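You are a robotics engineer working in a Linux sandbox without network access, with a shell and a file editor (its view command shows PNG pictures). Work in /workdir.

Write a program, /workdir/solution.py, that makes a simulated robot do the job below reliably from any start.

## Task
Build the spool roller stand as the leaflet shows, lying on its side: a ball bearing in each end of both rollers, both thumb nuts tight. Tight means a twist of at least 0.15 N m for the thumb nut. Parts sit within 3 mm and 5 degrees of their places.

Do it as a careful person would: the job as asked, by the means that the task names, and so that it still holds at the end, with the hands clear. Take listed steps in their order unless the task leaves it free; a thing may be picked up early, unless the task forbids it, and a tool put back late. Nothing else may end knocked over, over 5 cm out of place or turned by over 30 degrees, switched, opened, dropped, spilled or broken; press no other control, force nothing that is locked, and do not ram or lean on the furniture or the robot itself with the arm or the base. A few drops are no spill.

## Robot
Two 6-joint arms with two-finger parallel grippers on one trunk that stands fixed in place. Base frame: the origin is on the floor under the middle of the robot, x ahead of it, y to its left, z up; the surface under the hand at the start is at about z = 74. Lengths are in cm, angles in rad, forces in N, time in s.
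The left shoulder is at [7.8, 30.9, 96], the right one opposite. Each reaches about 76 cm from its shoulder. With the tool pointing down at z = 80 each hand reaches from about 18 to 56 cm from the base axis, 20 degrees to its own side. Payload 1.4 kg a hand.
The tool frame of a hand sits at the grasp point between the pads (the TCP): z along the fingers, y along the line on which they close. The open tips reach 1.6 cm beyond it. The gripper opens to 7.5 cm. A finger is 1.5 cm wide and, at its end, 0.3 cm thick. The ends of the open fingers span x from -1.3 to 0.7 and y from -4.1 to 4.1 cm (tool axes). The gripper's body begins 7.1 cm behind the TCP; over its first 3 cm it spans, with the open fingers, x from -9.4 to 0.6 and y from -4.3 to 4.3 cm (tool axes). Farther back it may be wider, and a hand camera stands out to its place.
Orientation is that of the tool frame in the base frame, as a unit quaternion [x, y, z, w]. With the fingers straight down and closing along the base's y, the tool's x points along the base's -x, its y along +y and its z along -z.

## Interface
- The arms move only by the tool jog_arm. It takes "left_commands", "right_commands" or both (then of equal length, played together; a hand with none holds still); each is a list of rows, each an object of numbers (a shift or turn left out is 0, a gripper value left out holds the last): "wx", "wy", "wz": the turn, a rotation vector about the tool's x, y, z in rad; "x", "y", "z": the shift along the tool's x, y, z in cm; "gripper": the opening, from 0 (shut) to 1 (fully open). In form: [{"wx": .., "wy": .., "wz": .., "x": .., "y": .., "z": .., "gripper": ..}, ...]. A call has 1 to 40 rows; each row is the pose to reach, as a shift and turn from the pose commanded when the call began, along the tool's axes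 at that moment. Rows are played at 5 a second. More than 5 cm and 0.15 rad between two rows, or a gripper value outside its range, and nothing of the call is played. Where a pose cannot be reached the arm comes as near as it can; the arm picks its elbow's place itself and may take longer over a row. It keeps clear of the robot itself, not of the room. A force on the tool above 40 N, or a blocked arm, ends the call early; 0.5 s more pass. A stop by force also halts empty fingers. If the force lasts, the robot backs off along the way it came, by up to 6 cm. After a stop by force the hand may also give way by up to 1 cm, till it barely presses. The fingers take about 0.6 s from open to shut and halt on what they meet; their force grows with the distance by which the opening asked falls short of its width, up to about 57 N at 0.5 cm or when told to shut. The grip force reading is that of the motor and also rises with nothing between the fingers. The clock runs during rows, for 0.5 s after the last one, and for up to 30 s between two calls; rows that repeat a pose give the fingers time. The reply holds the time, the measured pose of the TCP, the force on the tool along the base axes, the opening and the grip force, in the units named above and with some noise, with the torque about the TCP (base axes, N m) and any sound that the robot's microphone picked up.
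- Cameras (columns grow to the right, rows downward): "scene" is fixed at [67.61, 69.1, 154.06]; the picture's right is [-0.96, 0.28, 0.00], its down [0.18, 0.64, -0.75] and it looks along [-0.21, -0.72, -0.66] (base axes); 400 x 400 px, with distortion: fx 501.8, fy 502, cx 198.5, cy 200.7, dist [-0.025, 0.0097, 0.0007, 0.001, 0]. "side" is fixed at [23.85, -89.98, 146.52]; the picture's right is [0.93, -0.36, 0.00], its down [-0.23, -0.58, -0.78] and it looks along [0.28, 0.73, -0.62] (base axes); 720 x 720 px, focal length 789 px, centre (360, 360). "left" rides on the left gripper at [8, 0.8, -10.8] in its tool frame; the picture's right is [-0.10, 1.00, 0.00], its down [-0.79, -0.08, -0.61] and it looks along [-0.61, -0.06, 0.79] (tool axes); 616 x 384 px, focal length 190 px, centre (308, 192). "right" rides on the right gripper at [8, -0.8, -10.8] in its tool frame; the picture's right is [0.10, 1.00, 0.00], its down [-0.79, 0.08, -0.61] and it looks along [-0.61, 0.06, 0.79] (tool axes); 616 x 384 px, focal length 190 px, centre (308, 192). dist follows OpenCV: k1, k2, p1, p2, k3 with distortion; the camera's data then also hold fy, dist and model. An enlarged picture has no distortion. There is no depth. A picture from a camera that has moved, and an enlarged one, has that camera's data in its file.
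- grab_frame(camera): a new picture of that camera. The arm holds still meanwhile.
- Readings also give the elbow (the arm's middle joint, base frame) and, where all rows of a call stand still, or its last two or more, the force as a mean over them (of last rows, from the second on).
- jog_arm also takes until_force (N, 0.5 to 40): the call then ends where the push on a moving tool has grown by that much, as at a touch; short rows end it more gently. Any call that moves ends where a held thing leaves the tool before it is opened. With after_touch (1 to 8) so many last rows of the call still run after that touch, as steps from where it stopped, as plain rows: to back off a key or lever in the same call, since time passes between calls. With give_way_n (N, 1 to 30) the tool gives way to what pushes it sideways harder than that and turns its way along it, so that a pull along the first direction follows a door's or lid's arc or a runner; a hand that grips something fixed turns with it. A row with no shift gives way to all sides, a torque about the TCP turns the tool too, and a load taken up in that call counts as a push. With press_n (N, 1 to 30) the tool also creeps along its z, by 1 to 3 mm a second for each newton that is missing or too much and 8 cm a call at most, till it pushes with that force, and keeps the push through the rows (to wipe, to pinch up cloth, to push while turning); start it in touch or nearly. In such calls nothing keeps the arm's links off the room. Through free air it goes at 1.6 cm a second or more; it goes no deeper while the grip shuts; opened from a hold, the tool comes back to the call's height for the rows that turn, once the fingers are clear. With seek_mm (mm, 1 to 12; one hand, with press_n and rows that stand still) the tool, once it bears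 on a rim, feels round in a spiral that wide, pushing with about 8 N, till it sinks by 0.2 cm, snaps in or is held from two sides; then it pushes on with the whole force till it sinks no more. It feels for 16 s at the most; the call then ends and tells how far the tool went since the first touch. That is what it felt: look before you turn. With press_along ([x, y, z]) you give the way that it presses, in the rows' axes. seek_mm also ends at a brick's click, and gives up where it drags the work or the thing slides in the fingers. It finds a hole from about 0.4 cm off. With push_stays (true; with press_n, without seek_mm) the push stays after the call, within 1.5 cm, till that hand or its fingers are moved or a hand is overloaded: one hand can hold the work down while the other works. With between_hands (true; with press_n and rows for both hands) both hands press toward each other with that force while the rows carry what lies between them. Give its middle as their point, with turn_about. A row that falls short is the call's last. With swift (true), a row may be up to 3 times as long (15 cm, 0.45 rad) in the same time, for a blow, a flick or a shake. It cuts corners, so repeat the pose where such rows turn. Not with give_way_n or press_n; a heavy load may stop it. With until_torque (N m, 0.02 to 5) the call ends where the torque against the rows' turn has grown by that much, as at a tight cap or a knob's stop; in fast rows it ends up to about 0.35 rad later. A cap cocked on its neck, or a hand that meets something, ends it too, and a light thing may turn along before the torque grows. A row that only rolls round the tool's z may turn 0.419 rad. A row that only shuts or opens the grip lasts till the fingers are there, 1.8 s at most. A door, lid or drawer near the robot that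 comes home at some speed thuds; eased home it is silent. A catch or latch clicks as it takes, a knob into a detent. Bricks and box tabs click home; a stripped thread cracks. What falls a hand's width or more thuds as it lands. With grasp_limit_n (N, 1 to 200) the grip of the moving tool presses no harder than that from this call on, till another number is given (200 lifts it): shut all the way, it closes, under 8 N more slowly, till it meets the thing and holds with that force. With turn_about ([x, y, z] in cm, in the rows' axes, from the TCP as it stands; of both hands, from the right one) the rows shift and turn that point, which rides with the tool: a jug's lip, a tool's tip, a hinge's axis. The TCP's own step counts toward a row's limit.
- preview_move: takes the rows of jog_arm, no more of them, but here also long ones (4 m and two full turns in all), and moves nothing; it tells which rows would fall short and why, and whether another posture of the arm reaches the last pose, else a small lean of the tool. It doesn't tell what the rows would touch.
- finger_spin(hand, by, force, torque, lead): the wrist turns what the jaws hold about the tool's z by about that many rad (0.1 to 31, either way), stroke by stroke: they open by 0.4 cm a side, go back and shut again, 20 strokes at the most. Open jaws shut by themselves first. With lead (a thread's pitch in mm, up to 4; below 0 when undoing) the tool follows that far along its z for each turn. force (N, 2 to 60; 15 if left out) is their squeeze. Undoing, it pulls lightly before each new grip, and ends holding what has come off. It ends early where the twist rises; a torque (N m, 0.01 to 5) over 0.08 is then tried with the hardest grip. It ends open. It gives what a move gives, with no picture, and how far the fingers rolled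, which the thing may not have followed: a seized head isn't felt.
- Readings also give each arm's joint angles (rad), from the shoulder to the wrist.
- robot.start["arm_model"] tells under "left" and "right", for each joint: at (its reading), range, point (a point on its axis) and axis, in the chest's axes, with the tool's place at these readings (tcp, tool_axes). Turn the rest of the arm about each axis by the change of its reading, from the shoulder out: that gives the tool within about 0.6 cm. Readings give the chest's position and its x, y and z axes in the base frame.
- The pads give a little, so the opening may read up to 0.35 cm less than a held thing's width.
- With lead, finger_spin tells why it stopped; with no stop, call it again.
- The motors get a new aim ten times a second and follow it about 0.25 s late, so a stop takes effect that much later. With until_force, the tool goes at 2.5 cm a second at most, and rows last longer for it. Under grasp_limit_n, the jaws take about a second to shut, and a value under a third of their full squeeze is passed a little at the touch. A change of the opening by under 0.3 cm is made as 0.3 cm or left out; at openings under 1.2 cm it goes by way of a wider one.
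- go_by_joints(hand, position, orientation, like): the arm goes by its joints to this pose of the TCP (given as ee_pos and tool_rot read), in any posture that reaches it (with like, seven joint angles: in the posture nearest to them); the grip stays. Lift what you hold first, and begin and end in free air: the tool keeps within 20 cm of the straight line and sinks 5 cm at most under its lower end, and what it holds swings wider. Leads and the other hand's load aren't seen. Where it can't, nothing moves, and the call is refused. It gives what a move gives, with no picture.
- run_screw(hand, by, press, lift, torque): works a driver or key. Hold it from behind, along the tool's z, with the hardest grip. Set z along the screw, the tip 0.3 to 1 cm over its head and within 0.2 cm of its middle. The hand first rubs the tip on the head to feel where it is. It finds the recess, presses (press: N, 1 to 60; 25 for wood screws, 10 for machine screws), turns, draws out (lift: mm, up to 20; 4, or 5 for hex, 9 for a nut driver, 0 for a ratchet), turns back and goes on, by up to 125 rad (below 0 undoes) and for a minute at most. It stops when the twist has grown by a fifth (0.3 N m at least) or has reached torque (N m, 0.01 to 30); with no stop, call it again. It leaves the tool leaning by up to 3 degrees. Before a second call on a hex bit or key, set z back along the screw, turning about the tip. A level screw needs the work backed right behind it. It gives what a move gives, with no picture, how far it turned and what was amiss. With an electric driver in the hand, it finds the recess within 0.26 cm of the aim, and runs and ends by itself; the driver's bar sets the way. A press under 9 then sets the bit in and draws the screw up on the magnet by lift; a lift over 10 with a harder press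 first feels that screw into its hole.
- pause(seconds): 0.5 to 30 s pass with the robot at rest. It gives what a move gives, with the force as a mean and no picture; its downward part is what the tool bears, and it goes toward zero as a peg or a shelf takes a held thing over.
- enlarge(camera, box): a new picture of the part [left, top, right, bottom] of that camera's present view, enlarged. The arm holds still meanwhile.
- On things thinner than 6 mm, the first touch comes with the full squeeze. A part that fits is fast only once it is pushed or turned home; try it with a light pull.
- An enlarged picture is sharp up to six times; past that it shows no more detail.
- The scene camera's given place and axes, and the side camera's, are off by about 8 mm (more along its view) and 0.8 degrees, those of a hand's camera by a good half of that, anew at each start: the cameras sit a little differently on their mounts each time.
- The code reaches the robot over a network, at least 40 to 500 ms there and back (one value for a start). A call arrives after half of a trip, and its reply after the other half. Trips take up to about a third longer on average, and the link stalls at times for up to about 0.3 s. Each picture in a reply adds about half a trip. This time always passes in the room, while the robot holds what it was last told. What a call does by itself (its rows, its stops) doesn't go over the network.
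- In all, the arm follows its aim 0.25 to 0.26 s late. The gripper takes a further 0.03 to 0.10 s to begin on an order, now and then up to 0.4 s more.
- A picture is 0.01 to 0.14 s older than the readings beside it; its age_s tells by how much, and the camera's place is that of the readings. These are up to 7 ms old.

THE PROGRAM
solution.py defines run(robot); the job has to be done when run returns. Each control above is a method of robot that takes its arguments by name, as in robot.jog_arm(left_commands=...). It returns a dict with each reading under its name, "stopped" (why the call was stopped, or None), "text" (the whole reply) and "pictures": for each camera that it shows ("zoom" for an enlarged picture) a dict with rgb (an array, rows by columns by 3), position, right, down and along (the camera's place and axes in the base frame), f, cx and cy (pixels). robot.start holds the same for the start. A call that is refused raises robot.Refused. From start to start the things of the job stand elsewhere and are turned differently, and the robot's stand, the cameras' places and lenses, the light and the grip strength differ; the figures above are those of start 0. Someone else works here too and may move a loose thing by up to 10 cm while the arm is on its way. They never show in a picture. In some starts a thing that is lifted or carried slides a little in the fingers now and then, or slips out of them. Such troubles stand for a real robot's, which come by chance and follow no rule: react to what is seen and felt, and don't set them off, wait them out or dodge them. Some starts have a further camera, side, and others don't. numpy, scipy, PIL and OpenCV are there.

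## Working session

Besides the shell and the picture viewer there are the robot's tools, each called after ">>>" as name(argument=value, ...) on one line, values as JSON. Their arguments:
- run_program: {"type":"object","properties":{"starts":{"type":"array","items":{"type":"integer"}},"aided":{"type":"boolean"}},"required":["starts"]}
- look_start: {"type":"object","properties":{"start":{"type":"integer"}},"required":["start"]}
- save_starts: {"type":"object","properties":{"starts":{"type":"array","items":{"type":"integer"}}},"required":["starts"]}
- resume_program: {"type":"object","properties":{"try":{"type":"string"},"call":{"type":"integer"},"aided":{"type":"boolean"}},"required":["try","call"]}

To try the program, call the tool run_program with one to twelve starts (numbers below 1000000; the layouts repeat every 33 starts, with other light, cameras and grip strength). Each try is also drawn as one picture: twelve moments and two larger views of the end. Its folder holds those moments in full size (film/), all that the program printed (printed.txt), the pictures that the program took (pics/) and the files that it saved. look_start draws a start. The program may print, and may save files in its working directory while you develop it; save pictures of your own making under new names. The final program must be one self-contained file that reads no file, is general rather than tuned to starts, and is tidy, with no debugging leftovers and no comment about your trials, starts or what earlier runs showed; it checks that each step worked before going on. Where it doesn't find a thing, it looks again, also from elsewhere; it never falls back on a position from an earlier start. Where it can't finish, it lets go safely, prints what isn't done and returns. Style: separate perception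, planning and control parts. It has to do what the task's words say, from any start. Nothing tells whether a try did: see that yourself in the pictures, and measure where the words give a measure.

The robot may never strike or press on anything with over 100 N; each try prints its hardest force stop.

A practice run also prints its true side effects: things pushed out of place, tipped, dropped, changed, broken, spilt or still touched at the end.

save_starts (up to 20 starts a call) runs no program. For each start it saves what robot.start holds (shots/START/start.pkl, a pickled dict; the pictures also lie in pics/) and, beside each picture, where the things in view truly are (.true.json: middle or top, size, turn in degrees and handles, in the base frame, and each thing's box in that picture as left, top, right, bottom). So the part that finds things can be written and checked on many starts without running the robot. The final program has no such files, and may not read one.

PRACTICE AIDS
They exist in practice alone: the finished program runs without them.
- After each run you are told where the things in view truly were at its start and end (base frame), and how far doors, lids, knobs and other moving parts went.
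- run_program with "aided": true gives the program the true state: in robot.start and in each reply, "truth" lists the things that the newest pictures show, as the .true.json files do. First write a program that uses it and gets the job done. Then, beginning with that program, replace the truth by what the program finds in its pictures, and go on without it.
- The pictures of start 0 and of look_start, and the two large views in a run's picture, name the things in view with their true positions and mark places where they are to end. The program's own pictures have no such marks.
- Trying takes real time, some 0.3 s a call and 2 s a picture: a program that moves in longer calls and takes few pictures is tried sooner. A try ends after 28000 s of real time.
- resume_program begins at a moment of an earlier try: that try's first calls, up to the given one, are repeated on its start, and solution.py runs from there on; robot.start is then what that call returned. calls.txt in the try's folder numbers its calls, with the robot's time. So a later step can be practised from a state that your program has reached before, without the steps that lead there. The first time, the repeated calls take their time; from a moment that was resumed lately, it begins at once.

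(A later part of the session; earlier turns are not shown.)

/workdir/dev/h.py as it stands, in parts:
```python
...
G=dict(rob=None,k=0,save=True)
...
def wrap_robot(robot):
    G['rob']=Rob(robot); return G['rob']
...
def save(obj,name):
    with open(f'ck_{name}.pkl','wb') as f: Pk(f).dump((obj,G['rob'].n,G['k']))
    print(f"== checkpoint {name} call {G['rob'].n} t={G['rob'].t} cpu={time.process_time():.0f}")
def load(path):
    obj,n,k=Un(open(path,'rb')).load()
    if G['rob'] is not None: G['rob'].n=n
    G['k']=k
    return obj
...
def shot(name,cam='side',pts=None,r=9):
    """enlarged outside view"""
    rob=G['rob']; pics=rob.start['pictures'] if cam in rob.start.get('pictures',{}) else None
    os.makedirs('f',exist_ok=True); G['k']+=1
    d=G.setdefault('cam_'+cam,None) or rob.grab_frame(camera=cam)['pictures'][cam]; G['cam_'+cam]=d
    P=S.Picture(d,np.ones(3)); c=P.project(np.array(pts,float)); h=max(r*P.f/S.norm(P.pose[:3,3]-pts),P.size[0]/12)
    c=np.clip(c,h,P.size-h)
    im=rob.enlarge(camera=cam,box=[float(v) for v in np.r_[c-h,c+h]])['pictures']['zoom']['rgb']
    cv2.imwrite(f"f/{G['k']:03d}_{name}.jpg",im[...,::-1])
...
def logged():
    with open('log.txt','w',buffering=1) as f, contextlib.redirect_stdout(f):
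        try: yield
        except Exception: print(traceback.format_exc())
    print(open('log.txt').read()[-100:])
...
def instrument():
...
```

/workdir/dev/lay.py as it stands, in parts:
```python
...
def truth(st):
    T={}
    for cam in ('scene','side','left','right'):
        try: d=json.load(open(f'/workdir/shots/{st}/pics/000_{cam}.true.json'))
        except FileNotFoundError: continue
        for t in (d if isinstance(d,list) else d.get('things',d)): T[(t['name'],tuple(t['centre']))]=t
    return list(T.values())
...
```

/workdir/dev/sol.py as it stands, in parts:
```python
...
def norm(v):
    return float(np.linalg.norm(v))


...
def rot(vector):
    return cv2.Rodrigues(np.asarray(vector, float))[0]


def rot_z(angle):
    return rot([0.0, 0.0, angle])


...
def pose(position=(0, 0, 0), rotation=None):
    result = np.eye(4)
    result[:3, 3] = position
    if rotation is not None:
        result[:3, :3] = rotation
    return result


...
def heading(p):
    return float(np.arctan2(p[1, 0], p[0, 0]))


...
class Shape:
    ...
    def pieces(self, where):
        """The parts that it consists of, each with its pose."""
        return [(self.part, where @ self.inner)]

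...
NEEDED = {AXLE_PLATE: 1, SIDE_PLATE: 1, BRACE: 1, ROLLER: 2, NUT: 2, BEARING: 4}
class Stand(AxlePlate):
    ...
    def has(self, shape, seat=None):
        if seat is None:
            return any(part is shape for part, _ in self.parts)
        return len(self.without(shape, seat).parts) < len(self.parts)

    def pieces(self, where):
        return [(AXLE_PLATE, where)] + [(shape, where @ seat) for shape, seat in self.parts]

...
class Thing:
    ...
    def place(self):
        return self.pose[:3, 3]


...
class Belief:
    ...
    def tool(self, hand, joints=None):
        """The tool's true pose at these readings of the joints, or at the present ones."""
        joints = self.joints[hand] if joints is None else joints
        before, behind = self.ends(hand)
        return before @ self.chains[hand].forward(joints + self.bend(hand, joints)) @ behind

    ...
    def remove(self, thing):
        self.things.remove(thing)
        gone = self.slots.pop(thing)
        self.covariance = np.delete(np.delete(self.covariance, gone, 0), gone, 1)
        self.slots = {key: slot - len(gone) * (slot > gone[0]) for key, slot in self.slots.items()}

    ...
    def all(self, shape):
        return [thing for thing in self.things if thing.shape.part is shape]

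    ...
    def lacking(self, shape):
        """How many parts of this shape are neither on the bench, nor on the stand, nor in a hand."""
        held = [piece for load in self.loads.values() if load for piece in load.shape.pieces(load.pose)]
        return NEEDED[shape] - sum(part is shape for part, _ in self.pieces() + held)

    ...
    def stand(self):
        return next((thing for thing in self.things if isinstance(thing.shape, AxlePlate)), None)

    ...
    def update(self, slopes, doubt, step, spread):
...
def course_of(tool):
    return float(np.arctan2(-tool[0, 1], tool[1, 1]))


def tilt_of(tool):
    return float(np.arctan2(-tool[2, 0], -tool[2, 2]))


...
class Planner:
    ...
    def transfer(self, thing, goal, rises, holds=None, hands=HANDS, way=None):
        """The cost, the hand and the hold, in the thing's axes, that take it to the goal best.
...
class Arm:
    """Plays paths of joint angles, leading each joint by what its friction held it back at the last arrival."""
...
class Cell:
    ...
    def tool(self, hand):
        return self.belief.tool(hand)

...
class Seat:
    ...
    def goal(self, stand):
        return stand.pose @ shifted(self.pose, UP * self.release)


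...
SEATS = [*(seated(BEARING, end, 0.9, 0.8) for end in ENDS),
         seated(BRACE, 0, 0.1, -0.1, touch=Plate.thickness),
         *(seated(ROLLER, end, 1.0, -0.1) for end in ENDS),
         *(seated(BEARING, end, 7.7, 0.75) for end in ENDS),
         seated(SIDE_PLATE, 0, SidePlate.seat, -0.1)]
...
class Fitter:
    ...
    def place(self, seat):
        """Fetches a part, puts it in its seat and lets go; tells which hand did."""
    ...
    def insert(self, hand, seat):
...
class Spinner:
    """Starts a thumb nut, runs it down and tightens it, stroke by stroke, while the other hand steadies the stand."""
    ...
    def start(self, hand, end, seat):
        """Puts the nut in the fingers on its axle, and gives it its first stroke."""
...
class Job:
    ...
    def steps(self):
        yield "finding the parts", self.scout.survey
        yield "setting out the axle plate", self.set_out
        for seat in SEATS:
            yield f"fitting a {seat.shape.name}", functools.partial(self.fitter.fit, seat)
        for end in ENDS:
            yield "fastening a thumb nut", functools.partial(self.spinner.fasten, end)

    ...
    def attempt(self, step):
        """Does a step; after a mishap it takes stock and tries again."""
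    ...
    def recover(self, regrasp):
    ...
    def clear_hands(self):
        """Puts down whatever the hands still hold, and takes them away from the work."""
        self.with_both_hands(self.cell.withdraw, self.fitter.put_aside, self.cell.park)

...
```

```bash
cd /workdir/dev && cat > /tmp/t1.py <<'EOF'
import sys; sys.path.insert(0,'/workdir/dev')
import h as H, sol as S, numpy as np
job,k=H.load('/workdir/runs/041_start334/ck_09.pkl'); b=job.belief; P=job.cell.planner
t=b.all(S.SIDE_PLATE)[0]; print(t.place,S.heading(t.pose)/S.DEG)
seat=S.SEATS[-1]
for lean in (0,6,12,18):
  for z in (0,0.4,0.8):
    t.pose=S.pose((59.76,-27.95,74+z),S.rot_z(75*S.DEG)@S.rot([lean*S.DEG,0,0]))
    c,h,hold=P.transfer(t,seat.goal(b.stand),seat.rises)
    print(lean,z,t.pose[:3,2],round(c,1),h,hold and (hold.tool[:3,3],S.tilt_of(t.pose@hold.tool)/S.DEG,S.course_of(t.pose@hold.tool)/S.DEG))
M=job.cell.bench
import cv2
im=np.where(M.bare,200,60).astype(np.uint8); cv2.imwrite('/workdir/view/a.png',cv2.resize(im[::-1,::-1],None,fx=4,fy=4,interpolation=0))
EOF
python3 /tmp/t1.py; python3 -c "
import lay
for t in lay.truth(4): print(t['name'],t['size'],t['foot_top_z'])"
```

```text
[ 55.63 -27.8   75.2 ] 68.73496365380564
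0 0 [0. 0. 1.] 11.6 right (array([-0.63, -0.  ,  1.75]), 35.0, 75.0)
0 0.4 [0. 0. 1.] 10.3 right (array([-0.52,  0.11,  1.41]), 30.015120367839533, 67.99969528976771)
0 0.8 [0. 0. 1.] 4.2 right (array([-0.63, -0.  ,  1.75]), 35.0, 75.0)
6 0 [ 0.1  -0.03  0.99] inf None None
6 0.4 [ 0.1  -0.03  0.99] 9.0 right (array([5.35, 0.32, 1.4 ]), 27.988828649174717, 54.081505359909066)
6 0.8 [ 0.1  -0.03  0.99] 5.0 right (array([-0.71,  0.13,  1.33]), 39.255373729369786, 67.69489706831578)
12 0 [ 0.2  -0.05  0.98] inf None None
12 0.4 [ 0.2  -0.05  0.98] inf None None
12 0.8 [ 0.2  -0.05  0.98] 7.0 right (array([-0.63,  0.38,  1.32]), 35.68494548518321, 53.05837272113186)
18 0 [ 0.3  -0.08  0.95] inf None None
18 0.4 [ 0.3  -0.08  0.95] inf None None
18 0.8 [ 0.3  -0.08  0.95] inf None None
axle plate [15.0, 5.0, 10.1] [74.0, 84.1]
ball bearing [2.2, 2.2, 0.7] [75.6, 76.3]
flanged roller [3.8, 3.8, 7.4] [74.0, 81.4]
ball bearing [2.2, 2.2, 0.7] [75.6, 76.3]
ball bearing [2.2, 2.2, 0.7] [75.6, 76.3]
flanged roller [3.8, 3.8, 7.4] [74.0, 81.4]
ball bearing [2.2, 2.2, 0.7] [75.6, 76.3]
cross brace [4.2, 0.8, 9.1] [74.5, 83.6]
side plate [15.0, 5.0, 0.8] [75.2, 76.0]
thumb nut [2.8, 2.8, 1.4] [74.0, 75.4]
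thumb nut [2.8, 2.8, 1.4] [74.0, 75.4]
peg board [20.8, 5.6, 2.2] [74.0, 76.2]
brace holder [7.0, 6.0, 1.2] [74.0, 75.2]
plate rest [11.0, 6.4, 1.2] [74.0, 75.2]
```

View /workdir/view/a.png

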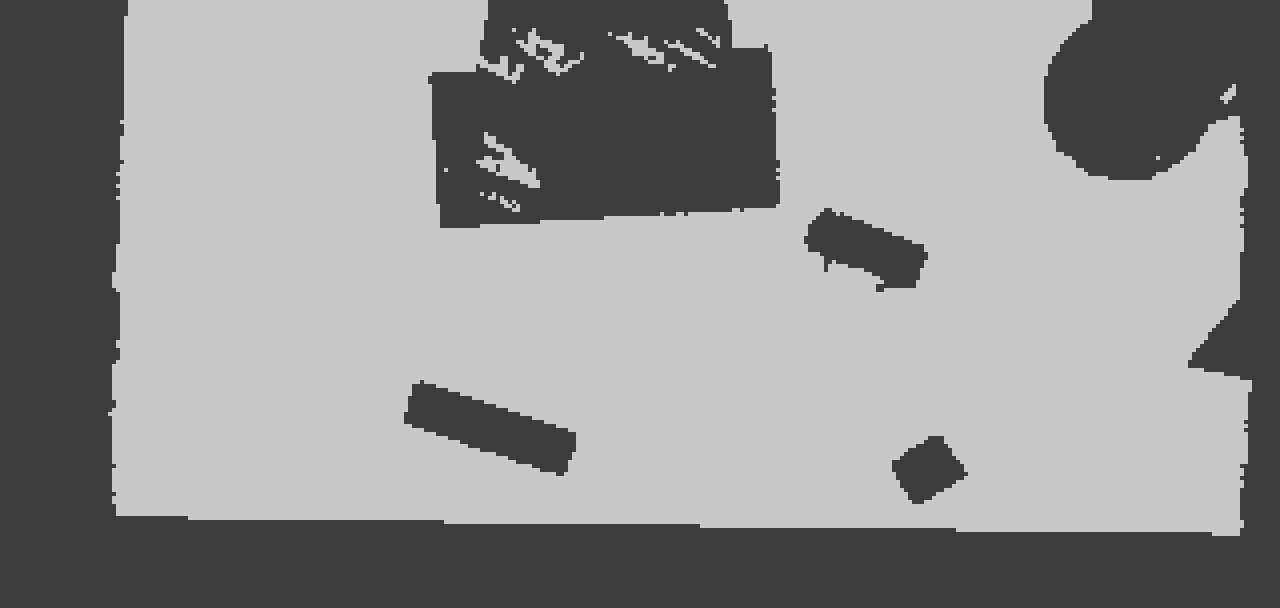

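```bash
cd /workdir && cat > dev/drop2.py <<'EOF'
"""the real job with a forced drop in every step (nuts are only started)"""
import h as H, sol as S, numpy as np, traceback, os
NAME={S.BEARING:'bearing',S.NUT:'nut',S.ROLLER:'roller',S.BRACE:'brace',S.SIDE_PLATE:'side plate',S.AXLE_PLATE:'axle plate'}
_send=S.Arm.send
def truth(rob,name):
    out=[]
    for cam in ('scene','side'):
        if cam in rob.start.get('pictures',{'scene':1}):
            rob.grab_frame(camera=cam); out+=[t for t in rob.tr if name in t['name'] and 'holder' not in t['name'] and not any(S.norm(np.subtract(t['centre'],u['centre']))<.5 for u in out)]
    return out
def send(self,commands,openings=S.KEEP):
    f=H.G.get('drop'); load=self.belief.loads[self.hand]
    if f is None or not load or len(commands)<(9 if f[0]=='hover' and H.G.get('carried') else 14): return _send(self,commands,openings)
    if f[0]=='hover' and not H.G.get('carried'): H.G['carried']=1; return _send(self,commands,openings)
    H.G['drop']=None; H.G['carried']=0; n=len(commands)
    k=int(3+9*f[1]) if f[0]=='early' else int(min(12,n-5)+f[1]*max(n-17,0)) if f[0]=='late' else n-4
    k=min(k,n-4); o=np.full(k+4,np.nan); o[k:]=load.width+0.35
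    _send(self,commands[:k+4],o); print(f'  DROP {load.shape.name} {f[0]} at row {k}/{n}',self.belief.tool(self.hand)[:3,3]); H.G['dropped']=load.shape.name
    return _send(self,[self.command]*5,0)
S.Arm.send=send
def run(robot,ck=None,last=11,share=1.0,armed=True):
  with H.logged():
    os.makedirs('f',exist_ok=True); rob=H.wrap_robot(robot); H.instrument()
    job,first=H.load(ck) if ck else (S.Job(rob),0); b,c,F=job.belief,job.cell,job.fitter
    S.Job.TRIES=7; S.Spinner.run_home=lambda s,end,sweep:None
    wb=S.Job.with_both_hands
    def both(s,*m):
        wb(s,*m); name=H.G.pop('dropped',None)
        if name:
            known=[w[:3,3] for p,w in b.pieces() if p.name==name]
            T=[t for t in truth(rob,name.replace('thumb ','')) if all(S.norm(o[:2]-t['centre'][:2])>2.0 or abs(o[2]-t['foot_top_z'][0])>1 for o in known)]
            print('  LANDED',name,[(t['centre'],t['tilt'],round(t['yaw']),t['foot_top_z']) for t in T],'stand',b.stand and b.stand.place[:2])
            if T:
                try: H.shot(f'landed','scene',T[0]['centre'],8)
                except Exception as e: print(e)
            H.save((job,H.G['step']),f"{H.G['step']:02d}b")
    S.Job.with_both_hands=both
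    shapes=[None,S.AXLE_PLATE]+[s.shape for s in S.SEATS]+[S.NUT]*2
    for k,(name,step) in enumerate(job.steps()):
        if not first<=k<=last: continue
        rng=np.random.default_rng(int(abs(b.chains['left'].home).sum()*1e5)+k+H.G.get('seed',0))
        H.G['step']=k; H.save((job,k),f'{k:02d}'); print('STEP',k,name); n0=rob.n; shape=shapes[k]
        if k in (7,8) and not b.stand.shape.has(S.ROLLER,S.SEATS[k-4].pose): continue
        if k>9 and not b.stand.shape.has(S.SIDE_PLATE): break
        H.G['carried']=0; H.G['drop']=(rng.choice(['early','late','hover'],p=[.55,.33,.12]),rng.uniform()) if k and rng.uniform()<share and (armed or k>first) else None
        try:
            if ck and k==first and ck.endswith('b.pkl'):
                try: job.recover(False)
                except job.mishaps: pass
            job.attempt(step); print('  RESULT ok',k,name,rob.n-n0,'calls')
        except Exception as e:
            if not isinstance(e,job.mishaps): print(traceback.format_exc())
            print('  RESULT FAILED',k,name,e); H.G['drop']=None
            if k<2: break
            job.clear_hands()
            for s in S.NEEDED:
                for t in b.all(s):
                    if s is shape and (t.shape is not s or S.lean(t.pose)>.1 or S.NEEDED[s]==1): b.remove(t)
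                S.NEEDED[s]-=max(b.lacking(s),0)
    job.clear_hands(); print('DONE')
EOF
cat > solution.py <<'EOF'
import sys; sys.path.insert(0,'/workdir/dev')
import h as H, drop2
def run(robot):
    H.G.update(save='bad',dump='bad')
    drop2.run(robot)
EOF
cd dev && python3 -c "import drop2"
```

```text
(no output)
```

>>> run_program(starts=[371,372,375,376,377,379,380,381,382,383,384,385], aided=true)

```text
start 371: the program ran to its end; ended at 4884 s after 1913 calls; force stops 0; side effects: none; picture: runs/042_start371/film.png
truly, at the start (base frame, cm): axle plate middle [37.8, -2.8, 79.0], turned -40.0 degrees; ball bearing middle [32.0, 24.2, 75.9], turned -88.0 degrees; flanged roller middle [24.8, 5.0, 77.7], turned -54.0 degrees; ball bearing middle [32.5, 13.8, 75.9], turned -88.0 degrees; ball bearing middle [32.3, 19.0, 75.9], turned -88.0 degrees; flanged roller middle [45.2, 27.4, 77.7], turned 157.0 degrees; ball bearing middle [32.7, 8.6, 75.9], turned -88.0 degrees; cross brace middle [44.1, -41.7, 79.0], turned -71.0 degrees; side plate middle [37.2, -18.9, 75.6], turned -98.0 degrees; thumb nut middle [27.1, -2.1, 74.7], turned -179.0 degrees; thumb nut middle [23.0, -8.3, 74.7], turned 18.0 degrees; peg board middle [32.4, 16.4, 75.1], turned -88.0 degrees; plate rest middle [37.2, -18.9, 74.6], turned -98.0 degrees; brace holder middle [44.1, -41.7, 74.6], turned -71.0 degrees; leaflet middle [72.1, 4.5, 87.3], turned -85.0 degrees
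truly, at the end (base frame, cm): axle plate middle [23.2, -5.5, 76.1], turned -58.0 degrees; ball bearing middle [23.5, 0.9, 76.4], turned -57.0 degrees; flanged roller middle [34.4, 5.1, 76.0], turned -64.0 degrees; ball bearing middle [23.1, -11.7, 75.8], turned -49.0 degrees; flanged roller middle [26.1, -9.9, 76.1], turned 125.0 degrees; ball bearing middle [36.3, 4.0, 74.3], turned -88.0 degrees; cross brace middle [23.4, -5.2, 75.5], turned 120.0 degrees; side plate middle [54.1, -25.7, 74.4], turned 180.0 degrees; thumb nut middle [25.2, -3.1, 74.7], turned 176.0 degrees; thumb nut middle [23.2, -8.8, 75.1], turned 20.0 degrees; brace holder middle [44.5, -41.8, 74.6], turned -71.0 degrees; plate rest middle [37.2, -18.9, 74.6], turned -98.0 degrees; peg board middle [32.7, 16.7, 75.1], turned -89.0 degrees
 28. -32.  -3.  10.]
== checkpoint 10 call 1911 t=4882.0 cpu=610
STEP 10 fastening a thumb nut
DONE

start 372: the program ran to its end; ended at 7630 s after 2681 calls; force stops 0; side effects: none; picture: runs/042_start372/film.png
truly, at the start (base frame, cm): axle plate middle [39.7, -0.7, 79.0], turned 29.0 degrees; ball bearing middle [26.6, 30.5, 75.9], turned -94.0 degrees; flanged roller middle [48.5, 11.4, 77.7], turned -56.0 degrees; ball bearing middle [25.9, 20.1, 75.9], turned -94.0 degrees; ball bearing middle [26.3, 25.3, 75.9], turned -94.0 degrees; flanged roller middle [39.9, 12.9, 77.7], turned -56.0 degrees; ball bearing middle [25.6, 14.9, 75.9], turned -94.0 degrees; cross brace middle [29.0, -30.1, 79.0], turned -78.0 degrees; side plate middle [41.2, -16.0, 75.6], turned -106.0 degrees; thumb nut middle [53.0, -5.8, 74.7], turned -44.0 degrees; thumb nut middle [35.0, -38.4, 74.7], turned -74.0 degrees; peg board middle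 [26.1, 22.7, 75.1], turned -94.0 degrees; plate rest middle [41.2, -16.0, 74.6], turned -106.0 degrees; brace holder middle [29.0, -30.1, 74.6], turned -78.0 degrees; leaflet middle [72.8, 4.9, 87.3], turned -87.0 degrees
truly, at the end (base frame, cm): axle plate middle [39.1, 3.5, 79.0], turned 89.0 degrees; flanged roller middle [39.2, -1.7, 78.5], turned -69.0 degrees; ball bearing middle [27.5, 23.2, 75.1], turned 32.0 degrees; flanged roller middle [39.2, 8.7, 78.7], turned -91.0 degrees; ball bearing middle [30.9, 4.7, 74.3], turned -119.0 degrees; cross brace middle [39.2, 3.5, 78.6], turned 89.0 degrees; side plate middle [39.2, 3.5, 82.9], turned -91.0 degrees; thumb nut middle [53.0, -5.8, 74.7], turned -44.0 degrees; thumb nut middle [39.2, 8.7, 84.7], turned -108.0 degrees; brace holder middle [29.3, -30.1, 74.6], turned -78.0 degrees; peg board middle [26.2, 22.9, 75.1], turned -95.0 degrees; plate rest middle [41.2, -16.0, 74.6], turned -106.0 degrees
fasten attempt run run
  RESULT FAILED 11 fastening a thumb nut no hand can take the thumb nut
DONE

start 375: the program ran to its end; ended at 5539 s after 2341 calls; force stops 0; side effects: none; picture: runs/042_start375/film.png
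truly, at the start (base frame, cm): axle plate middle [36.3, 6.6, 79.0], turned -135.0 degrees; ball bearing middle [34.1, 41.0, 75.9], turned -108.0 degrees; flanged roller middle [48.5, 16.8, 77.7], turned 176.0 degrees; ball bearing middle [31.0, 31.1, 75.9], turned -108.0 degrees; ball bearing middle [32.6, 36.0, 75.9], turned -108.0 degrees; flanged roller middle [50.1, 31.0, 77.7], turned 5.0 degrees; ball bearing middle [29.4, 26.1, 75.9], turned -108.0 degrees; cross brace middle [32.2, -20.7, 79.0], turned -91.0 degrees; side plate middle [56.7, -19.4, 75.6], turned -98.0 degrees; thumb nut middle [28.2, -7.0, 74.7], turned 168.0 degrees; thumb nut middle [39.5, -37.6, 74.7], turned 125.0 degrees; brace holder middle [32.2, -20.7, 74.6], turned -91.0 degrees; peg board middle [31.8, 33.6, 75.1], turned -108.0 degrees; plate rest middle [56.7, -19.4, 74.6], turned -98.0 degrees; leaflet middle [69.3, 12.0, 87.3], turned -87.0 degrees
truly, at the end (base frame, cm): axle plate middle [46.1, -0.2, 79.0], turned -80.0 degrees; ball bearing middle [47.3, -2.2, 75.1], turned 5.0 degrees; flanged roller middle [45.2, 4.9, 78.7], turned 134.0 degrees; ball bearing middle [45.6, 8.6, 74.3], turned -156.0 degrees; flanged roller middle [47.0, -5.3, 78.7], turned -41.0 degrees; cross brace middle [55.5, -1.1, 76.1], turned -56.0 degrees; side plate middle [37.0, -1.9, 74.4], turned -81.0 degrees; thumb nut middle [28.2, -7.0, 74.7], turned 168.0 degrees; thumb nut middle [39.5, -37.6, 74.7], turned 125.0 degrees; peg board middle [31.9, 33.5, 75.1], turned -108.0 degrees; brace holder middle [32.5, -20.6, 74.6], turned -91.0 degrees
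, 4.9, 78.7] y134 t0
== checkpoint 10 call 2339 t=5536.9 cpu=511
STEP 10 fastening a thumb nut
DONE

start 376: the program ran to its end; ended at 712 s after 319 calls; force stops 0; side effects: none; picture: runs/042_start376/film.png
truly, at the start (base frame, cm): axle plate middle [38.7, -13.1, 79.0], turned 33.0 degrees; ball bearing middle [37.0, 23.6, 75.9], turned -89.0 degrees; flanged roller middle [50.4, 8.7, 77.7], turned 56.0 degrees; ball bearing middle [37.2, 13.2, 75.9], turned -89.0 degrees; ball bearing middle [37.1, 18.4, 75.9], turned -89.0 degrees; flanged roller middle [58.6, 19.8, 77.7], turned -3.0 degrees; ball bearing middle [37.2, 8.0, 75.9], turned -89.0 degrees; cross brace middle [57.4, -46.7, 79.0], turned -60.0 degrees; side plate middle [53.3, -24.5, 75.6], turned -94.0 degrees; thumb nut middle [54.6, -4.5, 74.7], turned -73.0 degrees; thumb nut middle [34.9, -23.4, 74.7], turned -102.0 degrees; plate rest middle [53.3, -24.5, 74.6], turned -94.0 degrees; peg board middle [37.1, 15.8, 75.1], turned -89.0 degrees; brace holder middle [57.4, -46.7, 74.6], turned -60.0 degrees
truly, at the end (base frame, cm): axle plate middle [32.8, -5.4, 75.5], turned 43.0 degrees; ball bearing middle [37.0, 23.6, 75.9], turned -89.0 degrees; flanged roller middle [50.4, 8.7, 77.7], turned 56.0 degrees; ball bearing middle [37.2, 13.2, 75.9], turned -89.0 degrees; ball bearing middle [37.1, 18.4, 75.9], turned -89.0 degrees; flanged roller middle [58.6, 19.8, 77.7], turned -3.0 degrees; ball bearing middle [37.2, 8.0, 75.9], turned -89.0 degrees; cross brace middle [57.4, -46.7, 79.0], turned -60.0 degrees; side plate middle [53.3, -24.5, 75.6], turned -94.0 degrees; thumb nut middle [54.6, -4.5, 74.7], turned -73.0 degrees; thumb nut middle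 [34.9, -23.4, 74.7], turned -102.0 degrees; brace holder middle [57.4, -46.7, 74.6], turned -60.0 degrees; peg board middle [37.1, 15.8, 75.1], turned -89.0 degrees; plate rest middle [53.3, -24.5, 74.6], turned -94.0 degrees
r attempt run run
  RESULT FAILED 1 setting out the axle plate the stand is nowhere to be seen
DONE

start 377: the program ran to its end; ended at 4202 s after 1756 calls; force stops 0; side effects: none; picture: runs/042_start377/film.png
truly, at the start (base frame, cm): axle plate middle [26.1, -18.6, 79.0], turned -95.0 degrees; ball bearing middle [32.3, 33.1, 75.9], turned -92.0 degrees; flanged roller middle [34.2, -1.8, 77.7], turned -86.0 degrees; ball bearing middle [31.8, 22.7, 75.9], turned -92.0 degrees; ball bearing middle [32.0, 27.9, 75.9], turned -92.0 degrees; flanged roller middle [39.3, 35.8, 77.7], turned -154.0 degrees; ball bearing middle [31.6, 17.6, 75.9], turned -92.0 degrees; cross brace middle [33.6, -32.6, 79.0], turned -58.0 degrees; side plate middle [48.0, -22.8, 75.6], turned -91.0 degrees; thumb nut middle [38.6, -12.1, 74.7], turned 8.0 degrees; thumb nut middle [40.6, -6.3, 74.7], turned -106.0 degrees; peg board middle [31.9, 25.3, 75.1], turned -92.0 degrees; brace holder middle [33.6, -32.6, 74.6], turned -58.0 degrees; plate rest middle [48.0, -22.8, 74.6], turned -91.0 degrees; leaflet middle [68.8, -10.4, 87.3], turned -108.0 degrees
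truly, at the end (base frame, cm): axle plate middle [42.6, 7.6, 79.0], turned -76.0 degrees; flanged roller middle [43.8, 2.6, 78.5], turned -20.0 degrees; ball bearing middle [36.3, 24.4, 74.7], turned 7.0 degrees; flanged roller middle [41.4, 12.7, 78.7], turned 155.0 degrees; cross brace middle [42.6, 7.6, 78.6], turned -76.0 degrees; side plate middle [42.6, 7.7, 82.9], turned 104.0 degrees; thumb nut middle [43.8, 2.6, 84.7], turned -54.0 degrees; thumb nut middle [41.4, 12.7, 84.7], turned 136.0 degrees; brace holder middle [33.7, -32.6, 74.6], turned -58.0 degrees; peg board middle [32.6, 25.8, 75.1], turned -92.0 degrees; plate rest middle [48.0, -22.8, 74.6], turned -91.0 degrees
  -0.47   -0.31    7.05   -0.4     0.03 -157.89]
  RESULT ok 11 fastening a thumb nut 63 calls
DONE

start 379: the program ran to its end; ended at 214 s after 83 calls; force stops 0; side effects: none; picture: runs/042_start379/film.png
truly, at the start (base frame, cm): axle plate middle [44.4, -0.8, 79.0], turned -132.0 degrees; ball bearing middle [31.6, 33.8, 75.9], turned -87.0 degrees; flanged roller middle [36.8, 11.3, 77.7], turned 147.0 degrees; ball bearing middle [32.2, 23.4, 75.9], turned -87.0 degrees; ball bearing middle [31.9, 28.6, 75.9], turned -87.0 degrees; flanged roller middle [49.4, 38.9, 77.7], turned -7.0 degrees; ball bearing middle [32.4, 18.3, 75.9], turned -87.0 degrees; cross brace middle [38.9, -33.5, 79.0], turned -85.0 degrees; side plate middle [52.8, -19.1, 75.6], turned -119.0 degrees; thumb nut middle [40.9, -18.8, 74.7], turned -174.0 degrees; thumb nut middle [34.0, -3.5, 74.7], turned 30.0 degrees; peg board middle [32.0, 26.0, 75.1], turned -87.0 degrees; brace holder middle [38.9, -33.5, 74.6], turned -85.0 degrees; plate rest middle [52.8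, -19.1, 74.6], turned -119.0 degrees
truly, at the end (base frame, cm): axle plate middle [50.4, -5.6, 75.5], turned -116.0 degrees; ball bearing middle [31.6, 33.8, 75.9], turned -87.0 degrees; flanged roller middle [36.8, 11.3, 77.7], turned 147.0 degrees; ball bearing middle [32.2, 23.4, 75.9], turned -87.0 degrees; ball bearing middle [31.9, 28.6, 75.9], turned -87.0 degrees; flanged roller middle [49.4, 38.9, 77.7], turned -7.0 degrees; ball bearing middle [32.4, 18.3, 75.9], turned -87.0 degrees; cross brace middle [38.9, -33.5, 79.0], turned -85.0 degrees; side plate middle [52.8, -19.1, 75.6], turned -119.0 degrees; thumb nut middle [40.9, -18.8, 74.7], turned -174.0 degrees; thumb nut middle [34.0, -3.5, 74.7], turned 30.0 degrees; brace holder middle [38.9, -33.5, 74.6], turned -85.0 degrees; peg board middle [32.0, 26.0, 75.1], turned -87.0 degrees; plate rest middle [52.8, -19.1, 74.6], turned -119.0 degrees
 'has'

  RESULT FAILED 1 setting out the axle plate 'AxlePlate' object has no attribute 'has'
DONE

start 380: the program ran to its end; ended at 1248 s after 649 calls; force stops 0; side effects: none; picture: runs/042_start380/film.png
truly, at the start (base frame, cm): axle plate middle [46.8, 5.9, 79.0], turned 129.0 degrees; ball bearing middle [34.2, 33.3, 75.9], turned -96.0 degrees; flanged roller middle [42.8, 26.7, 77.7], turned -4.0 degrees; ball bearing middle [33.2, 22.9, 75.9], turned -96.0 degrees; ball bearing middle [33.7, 28.1, 75.9], turned -96.0 degrees; flanged roller middle [35.9, 43.4, 77.7], turned 59.0 degrees; ball bearing middle [32.7, 17.8, 75.9], turned -96.0 degrees; cross brace middle [38.1, -25.0, 79.0], turned -118.0 degrees; side plate middle [50.6, -13.7, 75.6], turned -84.0 degrees; thumb nut middle [38.9, -14.0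, 74.7], turned 2.0 degrees; thumb nut middle [32.9, -12.7, 74.7], turned -172.0 degrees; peg board middle [33.4, 25.5, 75.1], turned -96.0 degrees; brace holder middle [38.1, -25.0, 74.6], turned -118.0 degrees; plate rest middle [50.6, -13.7, 74.6], turned -84.0 degrees
truly, at the end (base frame, cm): axle plate middle [39.6, 0.2, 79.0], turned 91.0 degrees; flanged roller middle [39.5, 5.4, 78.7], turned -65.0 degrees; ball bearing middle [39.7, -5.0, 82.1], turned -120.0 degrees; flanged roller middle [39.7, -5.0, 78.7], turned -13.0 degrees; cross brace middle [39.6, 0.2, 78.6], turned -89.0 degrees; side plate middle [39.6, 0.2, 82.9], turned -89.0 degrees; thumb nut middle [39.5, 5.4, 84.7], turned 36.0 degrees; thumb nut middle [39.7, -5.0, 84.7], turned 118.0 degrees; peg board middle [33.8, 25.6, 75.1], turned -95.0 degrees; brace holder middle [38.2, -25.1, 74.6], turned -118.0 degrees
 0.23 -0.18  0.54  0.16] F[1.0, -0.1, 1.5] w6.79
  RESULT ok 11 fastening a thumb nut 53 calls
DONE

start 381: the program ran to its end; ended at 5020 s after 1753 calls; force stops 0; side effects: none; picture: runs/042_start381/film.png
truly, at the start (base frame, cm): axle plate middle [52.9, -5.2, 79.0], turned 168.0 degrees; ball bearing middle [49.3, 18.8, 75.9], turned -95.0 degrees; flanged roller middle [34.5, 8.8, 77.7], turned 81.0 degrees; ball bearing middle [48.4, 8.5, 75.9], turned -95.0 degrees; ball bearing middle [48.8, 13.6, 75.9], turned -95.0 degrees; flanged roller middle [50.4, 33.4, 77.7], turned -148.0 degrees; ball bearing middle [48.0, 3.3, 75.9], turned -95.0 degrees; cross brace middle [59.0, -34.8, 79.0], turned -50.0 degrees; side plate middle [45.8, -23.5, 75.6], turned -111.0 degrees; thumb nut middle [41.4, -7.2, 74.7], turned -81.0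 degrees; thumb nut middle [34.2, -17.0, 74.7], turned 93.0 degrees; plate rest middle [45.8, -23.5, 74.6], turned -111.0 degrees; peg board middle [48.6, 11.0, 75.1], turned -95.0 degrees; brace holder middle [59.0, -34.8, 74.6], turned -50.0 degrees
truly, at the end (base frame, cm): axle plate middle [34.6, -5.2, 79.0], turned 90.0 degrees; flanged roller middle [34.6, -10.5, 78.5], turned 86.0 degrees; flanged roller middle [34.6, -0.1, 78.7], turned 68.0 degrees; ball bearing middle [50.2, 1.3, 75.1], turned -173.0 degrees; cross brace middle [34.6, -5.2, 78.6], turned -90.0 degrees; side plate middle [34.6, -5.2, 82.9], turned -90.0 degrees; thumb nut middle [34.6, 0.0, 84.7], turned -120.0 degrees; thumb nut middle [34.6, -10.4, 84.7], turned -29.0 degrees; plate rest middle [45.9, -23.5, 74.6], turned -111.0 degrees; brace holder middle [59.4, -34.9, 74.6], turned -50.0 degrees
   0.36    0.55    7.43    0.23    0.21 -157.18]
  RESULT ok 11 fastening a thumb nut 81 calls
DONE

start 382: the program ran to its end; ended at 6006 s after 2269 calls; force stops 0; side effects: none; picture: runs/042_start382/film.png
truly, at the start (base frame, cm): axle plate middle [59.9, -2.9, 79.0], turned 40.0 degrees; ball bearing middle [40.7, 19.8, 75.9], turned -75.0 degrees; flanged roller middle [55.5, 13.1, 77.7], turned 21.0 degrees; ball bearing middle [43.3, 9.7, 75.9], turned -75.0 degrees; ball bearing middle [42.0, 14.7, 75.9], turned -75.0 degrees; flanged roller middle [50.8, 33.7, 77.7], turned -50.0 degrees; ball bearing middle [44.6, 4.6, 75.9], turned -75.0 degrees; cross brace middle [36.8, -40.6, 79.0], turned -98.0 degrees; side plate middle [53.1, -25.9, 75.6], turned -100.0 degrees; thumb nut middle [37.1, -18.8, 74.7], turned -173.0 degrees; thumb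 nut middle [42.4, -15.2, 74.7], turned 92.0 degrees; peg board middle [42.6, 12.2, 75.1], turned -75.0 degrees; plate rest middle [53.1, -25.9, 74.6], turned -100.0 degrees; brace holder middle [36.8, -40.6, 74.6], turned -98.0 degrees
truly, at the end (base frame, cm): axle plate middle [36.6, -2.3, 79.0], turned 97.0 degrees; flanged roller middle [37.3, -7.4, 78.7], turned -24.0 degrees; flanged roller middle [36.0, 2.9, 78.7], turned -34.0 degrees; ball bearing middle [48.2, 1.7, 74.7], turned 151.0 degrees; cross brace middle [36.6, -2.3, 78.6], turned -83.0 degrees; side plate middle [36.6, -2.3, 83.2], turned -82.0 degrees; thumb nut middle [37.3, -7.5, 84.7], turned 144.0 degrees; thumb nut middle [35.9, 2.9, 84.7], turned -24.0 degrees; brace holder middle [37.1, -40.6, 74.6], turned -98.0 degrees; plate rest middle [53.0, -25.9, 74.6], turned -100.0 degrees; peg board middle [42.7, 12.1, 75.1], turned -76.0 degrees
  -0.44   -0.8     7.58    0.2     0.05 -157.26]
  RESULT ok 11 fastening a thumb nut 75 calls
DONE

start 383: the program ran to its end; ended at 376 s after 135 calls; force stops 0; side effects: none; picture: runs/042_start383/film.png
truly, at the start (base frame, cm): axle plate middle [43.1, -3.2, 79.0], turned -28.0 degrees; ball bearing middle [41.0, 24.7, 75.9], turned -82.0 degrees; flanged roller middle [61.2, 0.6, 77.7], turned -86.0 degrees; ball bearing middle [42.5, 14.4, 75.9], turned -82.0 degrees; ball bearing middle [41.8, 19.5, 75.9], turned -82.0 degrees; flanged roller middle [60.0, 23.7, 77.7], turned 30.0 degrees; ball bearing middle [43.2, 9.2, 75.9], turned -82.0 degrees; cross brace middle [64.6, -47.2, 79.0], turned -94.0 degrees; side plate middle [52.7, -29.8, 75.6], turned -83.0 degrees; thumb nut middle [60.3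, -17.0, 74.7], turned 24.0 degrees; thumb nut middle [38.9, -31.0, 74.7], turned -69.0 degrees; peg board middle [42.1, 16.9, 75.1], turned -82.0 degrees; plate rest middle [52.7, -29.8, 74.6], turned -83.0 degrees
truly, at the end (base frame, cm): axle plate middle [49.3, 5.8, 75.5], turned -37.0 degrees; ball bearing middle [41.1, 24.8, 75.9], turned -82.0 degrees; flanged roller middle [61.2, 0.6, 77.7], turned -86.0 degrees; ball bearing middle [42.6, 14.5, 75.9], turned -82.0 degrees; ball bearing middle [41.8, 19.6, 75.9], turned -82.0 degrees; flanged roller middle [60.0, 23.7, 77.7], turned 30.0 degrees; ball bearing middle [43.3, 9.4, 75.9], turned -82.0 degrees; cross brace middle [64.6, -47.2, 79.0], turned -94.0 degrees; side plate middle [52.7, -29.8, 75.6], turned -83.0 degrees; thumb nut middle [60.3, -17.0, 74.7], turned 24.0 degrees; thumb nut middle [38.9, -31.0, 74.7], turned -69.0 degrees; plate rest middle [52.7, -29.8, 74.6], turned -83.0 degrees; peg board middle [42.2, 17.1, 75.1], turned -82.0 degrees
 'has'

  RESULT FAILED 1 setting out the axle plate 'AxlePlate' object has no attribute 'has'
DONE

start 384: the program ran to its end; ended at 4420 s after 1472 calls; force stops 0; side effects: none; picture: runs/042_start384/film.png
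truly, at the start (base frame, cm): axle plate middle [60.9, 16.1, 79.0], turned -33.0 degrees; ball bearing middle [47.9, 49.1, 75.9], turned -60.0 degrees; flanged roller middle [41.0, 11.3, 77.7], turned -141.0 degrees; ball bearing middle [53.2, 40.2, 75.9], turned -60.0 degrees; ball bearing middle [50.5, 44.7, 75.9], turned -60.0 degrees; flanged roller middle [37.9, 54.4, 77.7], turned 162.0 degrees; ball bearing middle [55.8, 35.7, 75.9], turned -60.0 degrees; cross brace middle [40.9, -11.1, 79.0], turned -86.0 degrees; side plate middle [67.0, -12.7, 75.6], turned -89.0 degrees; thumb nut middle [52.8, -3.6, 74.7], turned -65.0 degrees; thumb nut middle [52.0, -27.8, 74.7], turned -97.0 degrees; brace holder middle [40.9, -11.1, 74.6], turned -86.0 degrees; peg board middle [51.9, 42.4, 75.1], turned -60.0 degrees
truly, at the end (base frame, cm): axle plate middle [36.9, 0.2, 79.0], turned -79.0 degrees; flanged roller middle [37.9, -4.9, 78.7], turned -116.0 degrees; ball bearing middle [36.0, 5.4, 82.1], turned -63.0 degrees; flanged roller middle [36.0, 5.3, 78.7], turned 100.0 degrees; cross brace middle [36.9, 0.2, 78.6], turned -79.0 degrees; side plate middle [42.3, -7.6, 82.3], turned 149.0 degrees; thumb nut middle [37.9, -4.9, 84.7], turned -163.0 degrees; thumb nut middle [66.0, -20.9, 74.7], turned 5.0 degrees; peg board middle [52.0, 42.4, 75.1], turned -59.0 degrees
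ut recover attempt
  RESULT FAILED 11 fastening a thumb nut a axle plate is nowhere to be seen
DONE

start 385: the program ran to its end; ended at 4161 s after 1718 calls; force stops 0; side effects: none; picture: runs/042_start385/film.png
truly, at the start (base frame, cm): axle plate middle [62.6, -4.0, 79.0], turned 139.0 degrees; ball bearing middle [41.0, 31.0, 75.9], turned -72.0 degrees; flanged roller middle [48.9, 6.3, 77.7], turned 83.0 degrees; ball bearing middle [44.3, 21.1, 75.9], turned -72.0 degrees; ball bearing middle [42.7, 26.1, 75.9], turned -72.0 degrees; flanged roller middle [66.9, 22.7, 77.7], turned 111.0 degrees; ball bearing middle [45.9, 16.2, 75.9], turned -72.0 degrees; cross brace middle [47.0, -26.5, 79.0], turned -64.0 degrees; side plate middle [61.7, -22.8, 75.6], turned -107.0 degrees; thumb nut middle [41.5, -13.9, 74.7], turned -57.0 degrees; thumb nut middle [41.0, -7.8, 74.7], turned -23.0 degrees; brace holder middle [47.0, -26.5, 74.6], turned -64.0 degrees; peg board middle [43.5, 23.6, 75.1], turned -72.0 degrees; plate rest middle [61.7, -22.8, 74.6], turned -107.0 degrees
truly, at the end (base frame, cm): axle plate middle [38.8, 5.1, 79.0], turned 90.0 degrees; ball bearing middle [66.3, 27.2, 74.3], turned -71.0 degrees; flanged roller middle [38.8, 10.3, 78.7], turned 37.0 degrees; flanged roller middle [38.8, -0.1, 78.5], turned 55.0 degrees; cross brace middle [38.8, 5.2, 78.6], turned 90.0 degrees; side plate middle [38.8, 5.2, 82.9], turned -90.0 degrees; thumb nut middle [38.8, -0.1, 84.7], turned -98.0 degrees; thumb nut middle [38.8, 10.3, 84.7], turned -101.0 degrees; brace holder middle [47.4, -26.6, 74.6], turned -65.0 degrees; peg board middle [43.5, 23.7, 75.1], turned -72.0 degrees
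right True {'aloft': np.True_} [  1. -20.  47. -35.  -8.  18.] [ -0.  -2.  26. -35.  -2.  12.]
DONE
```

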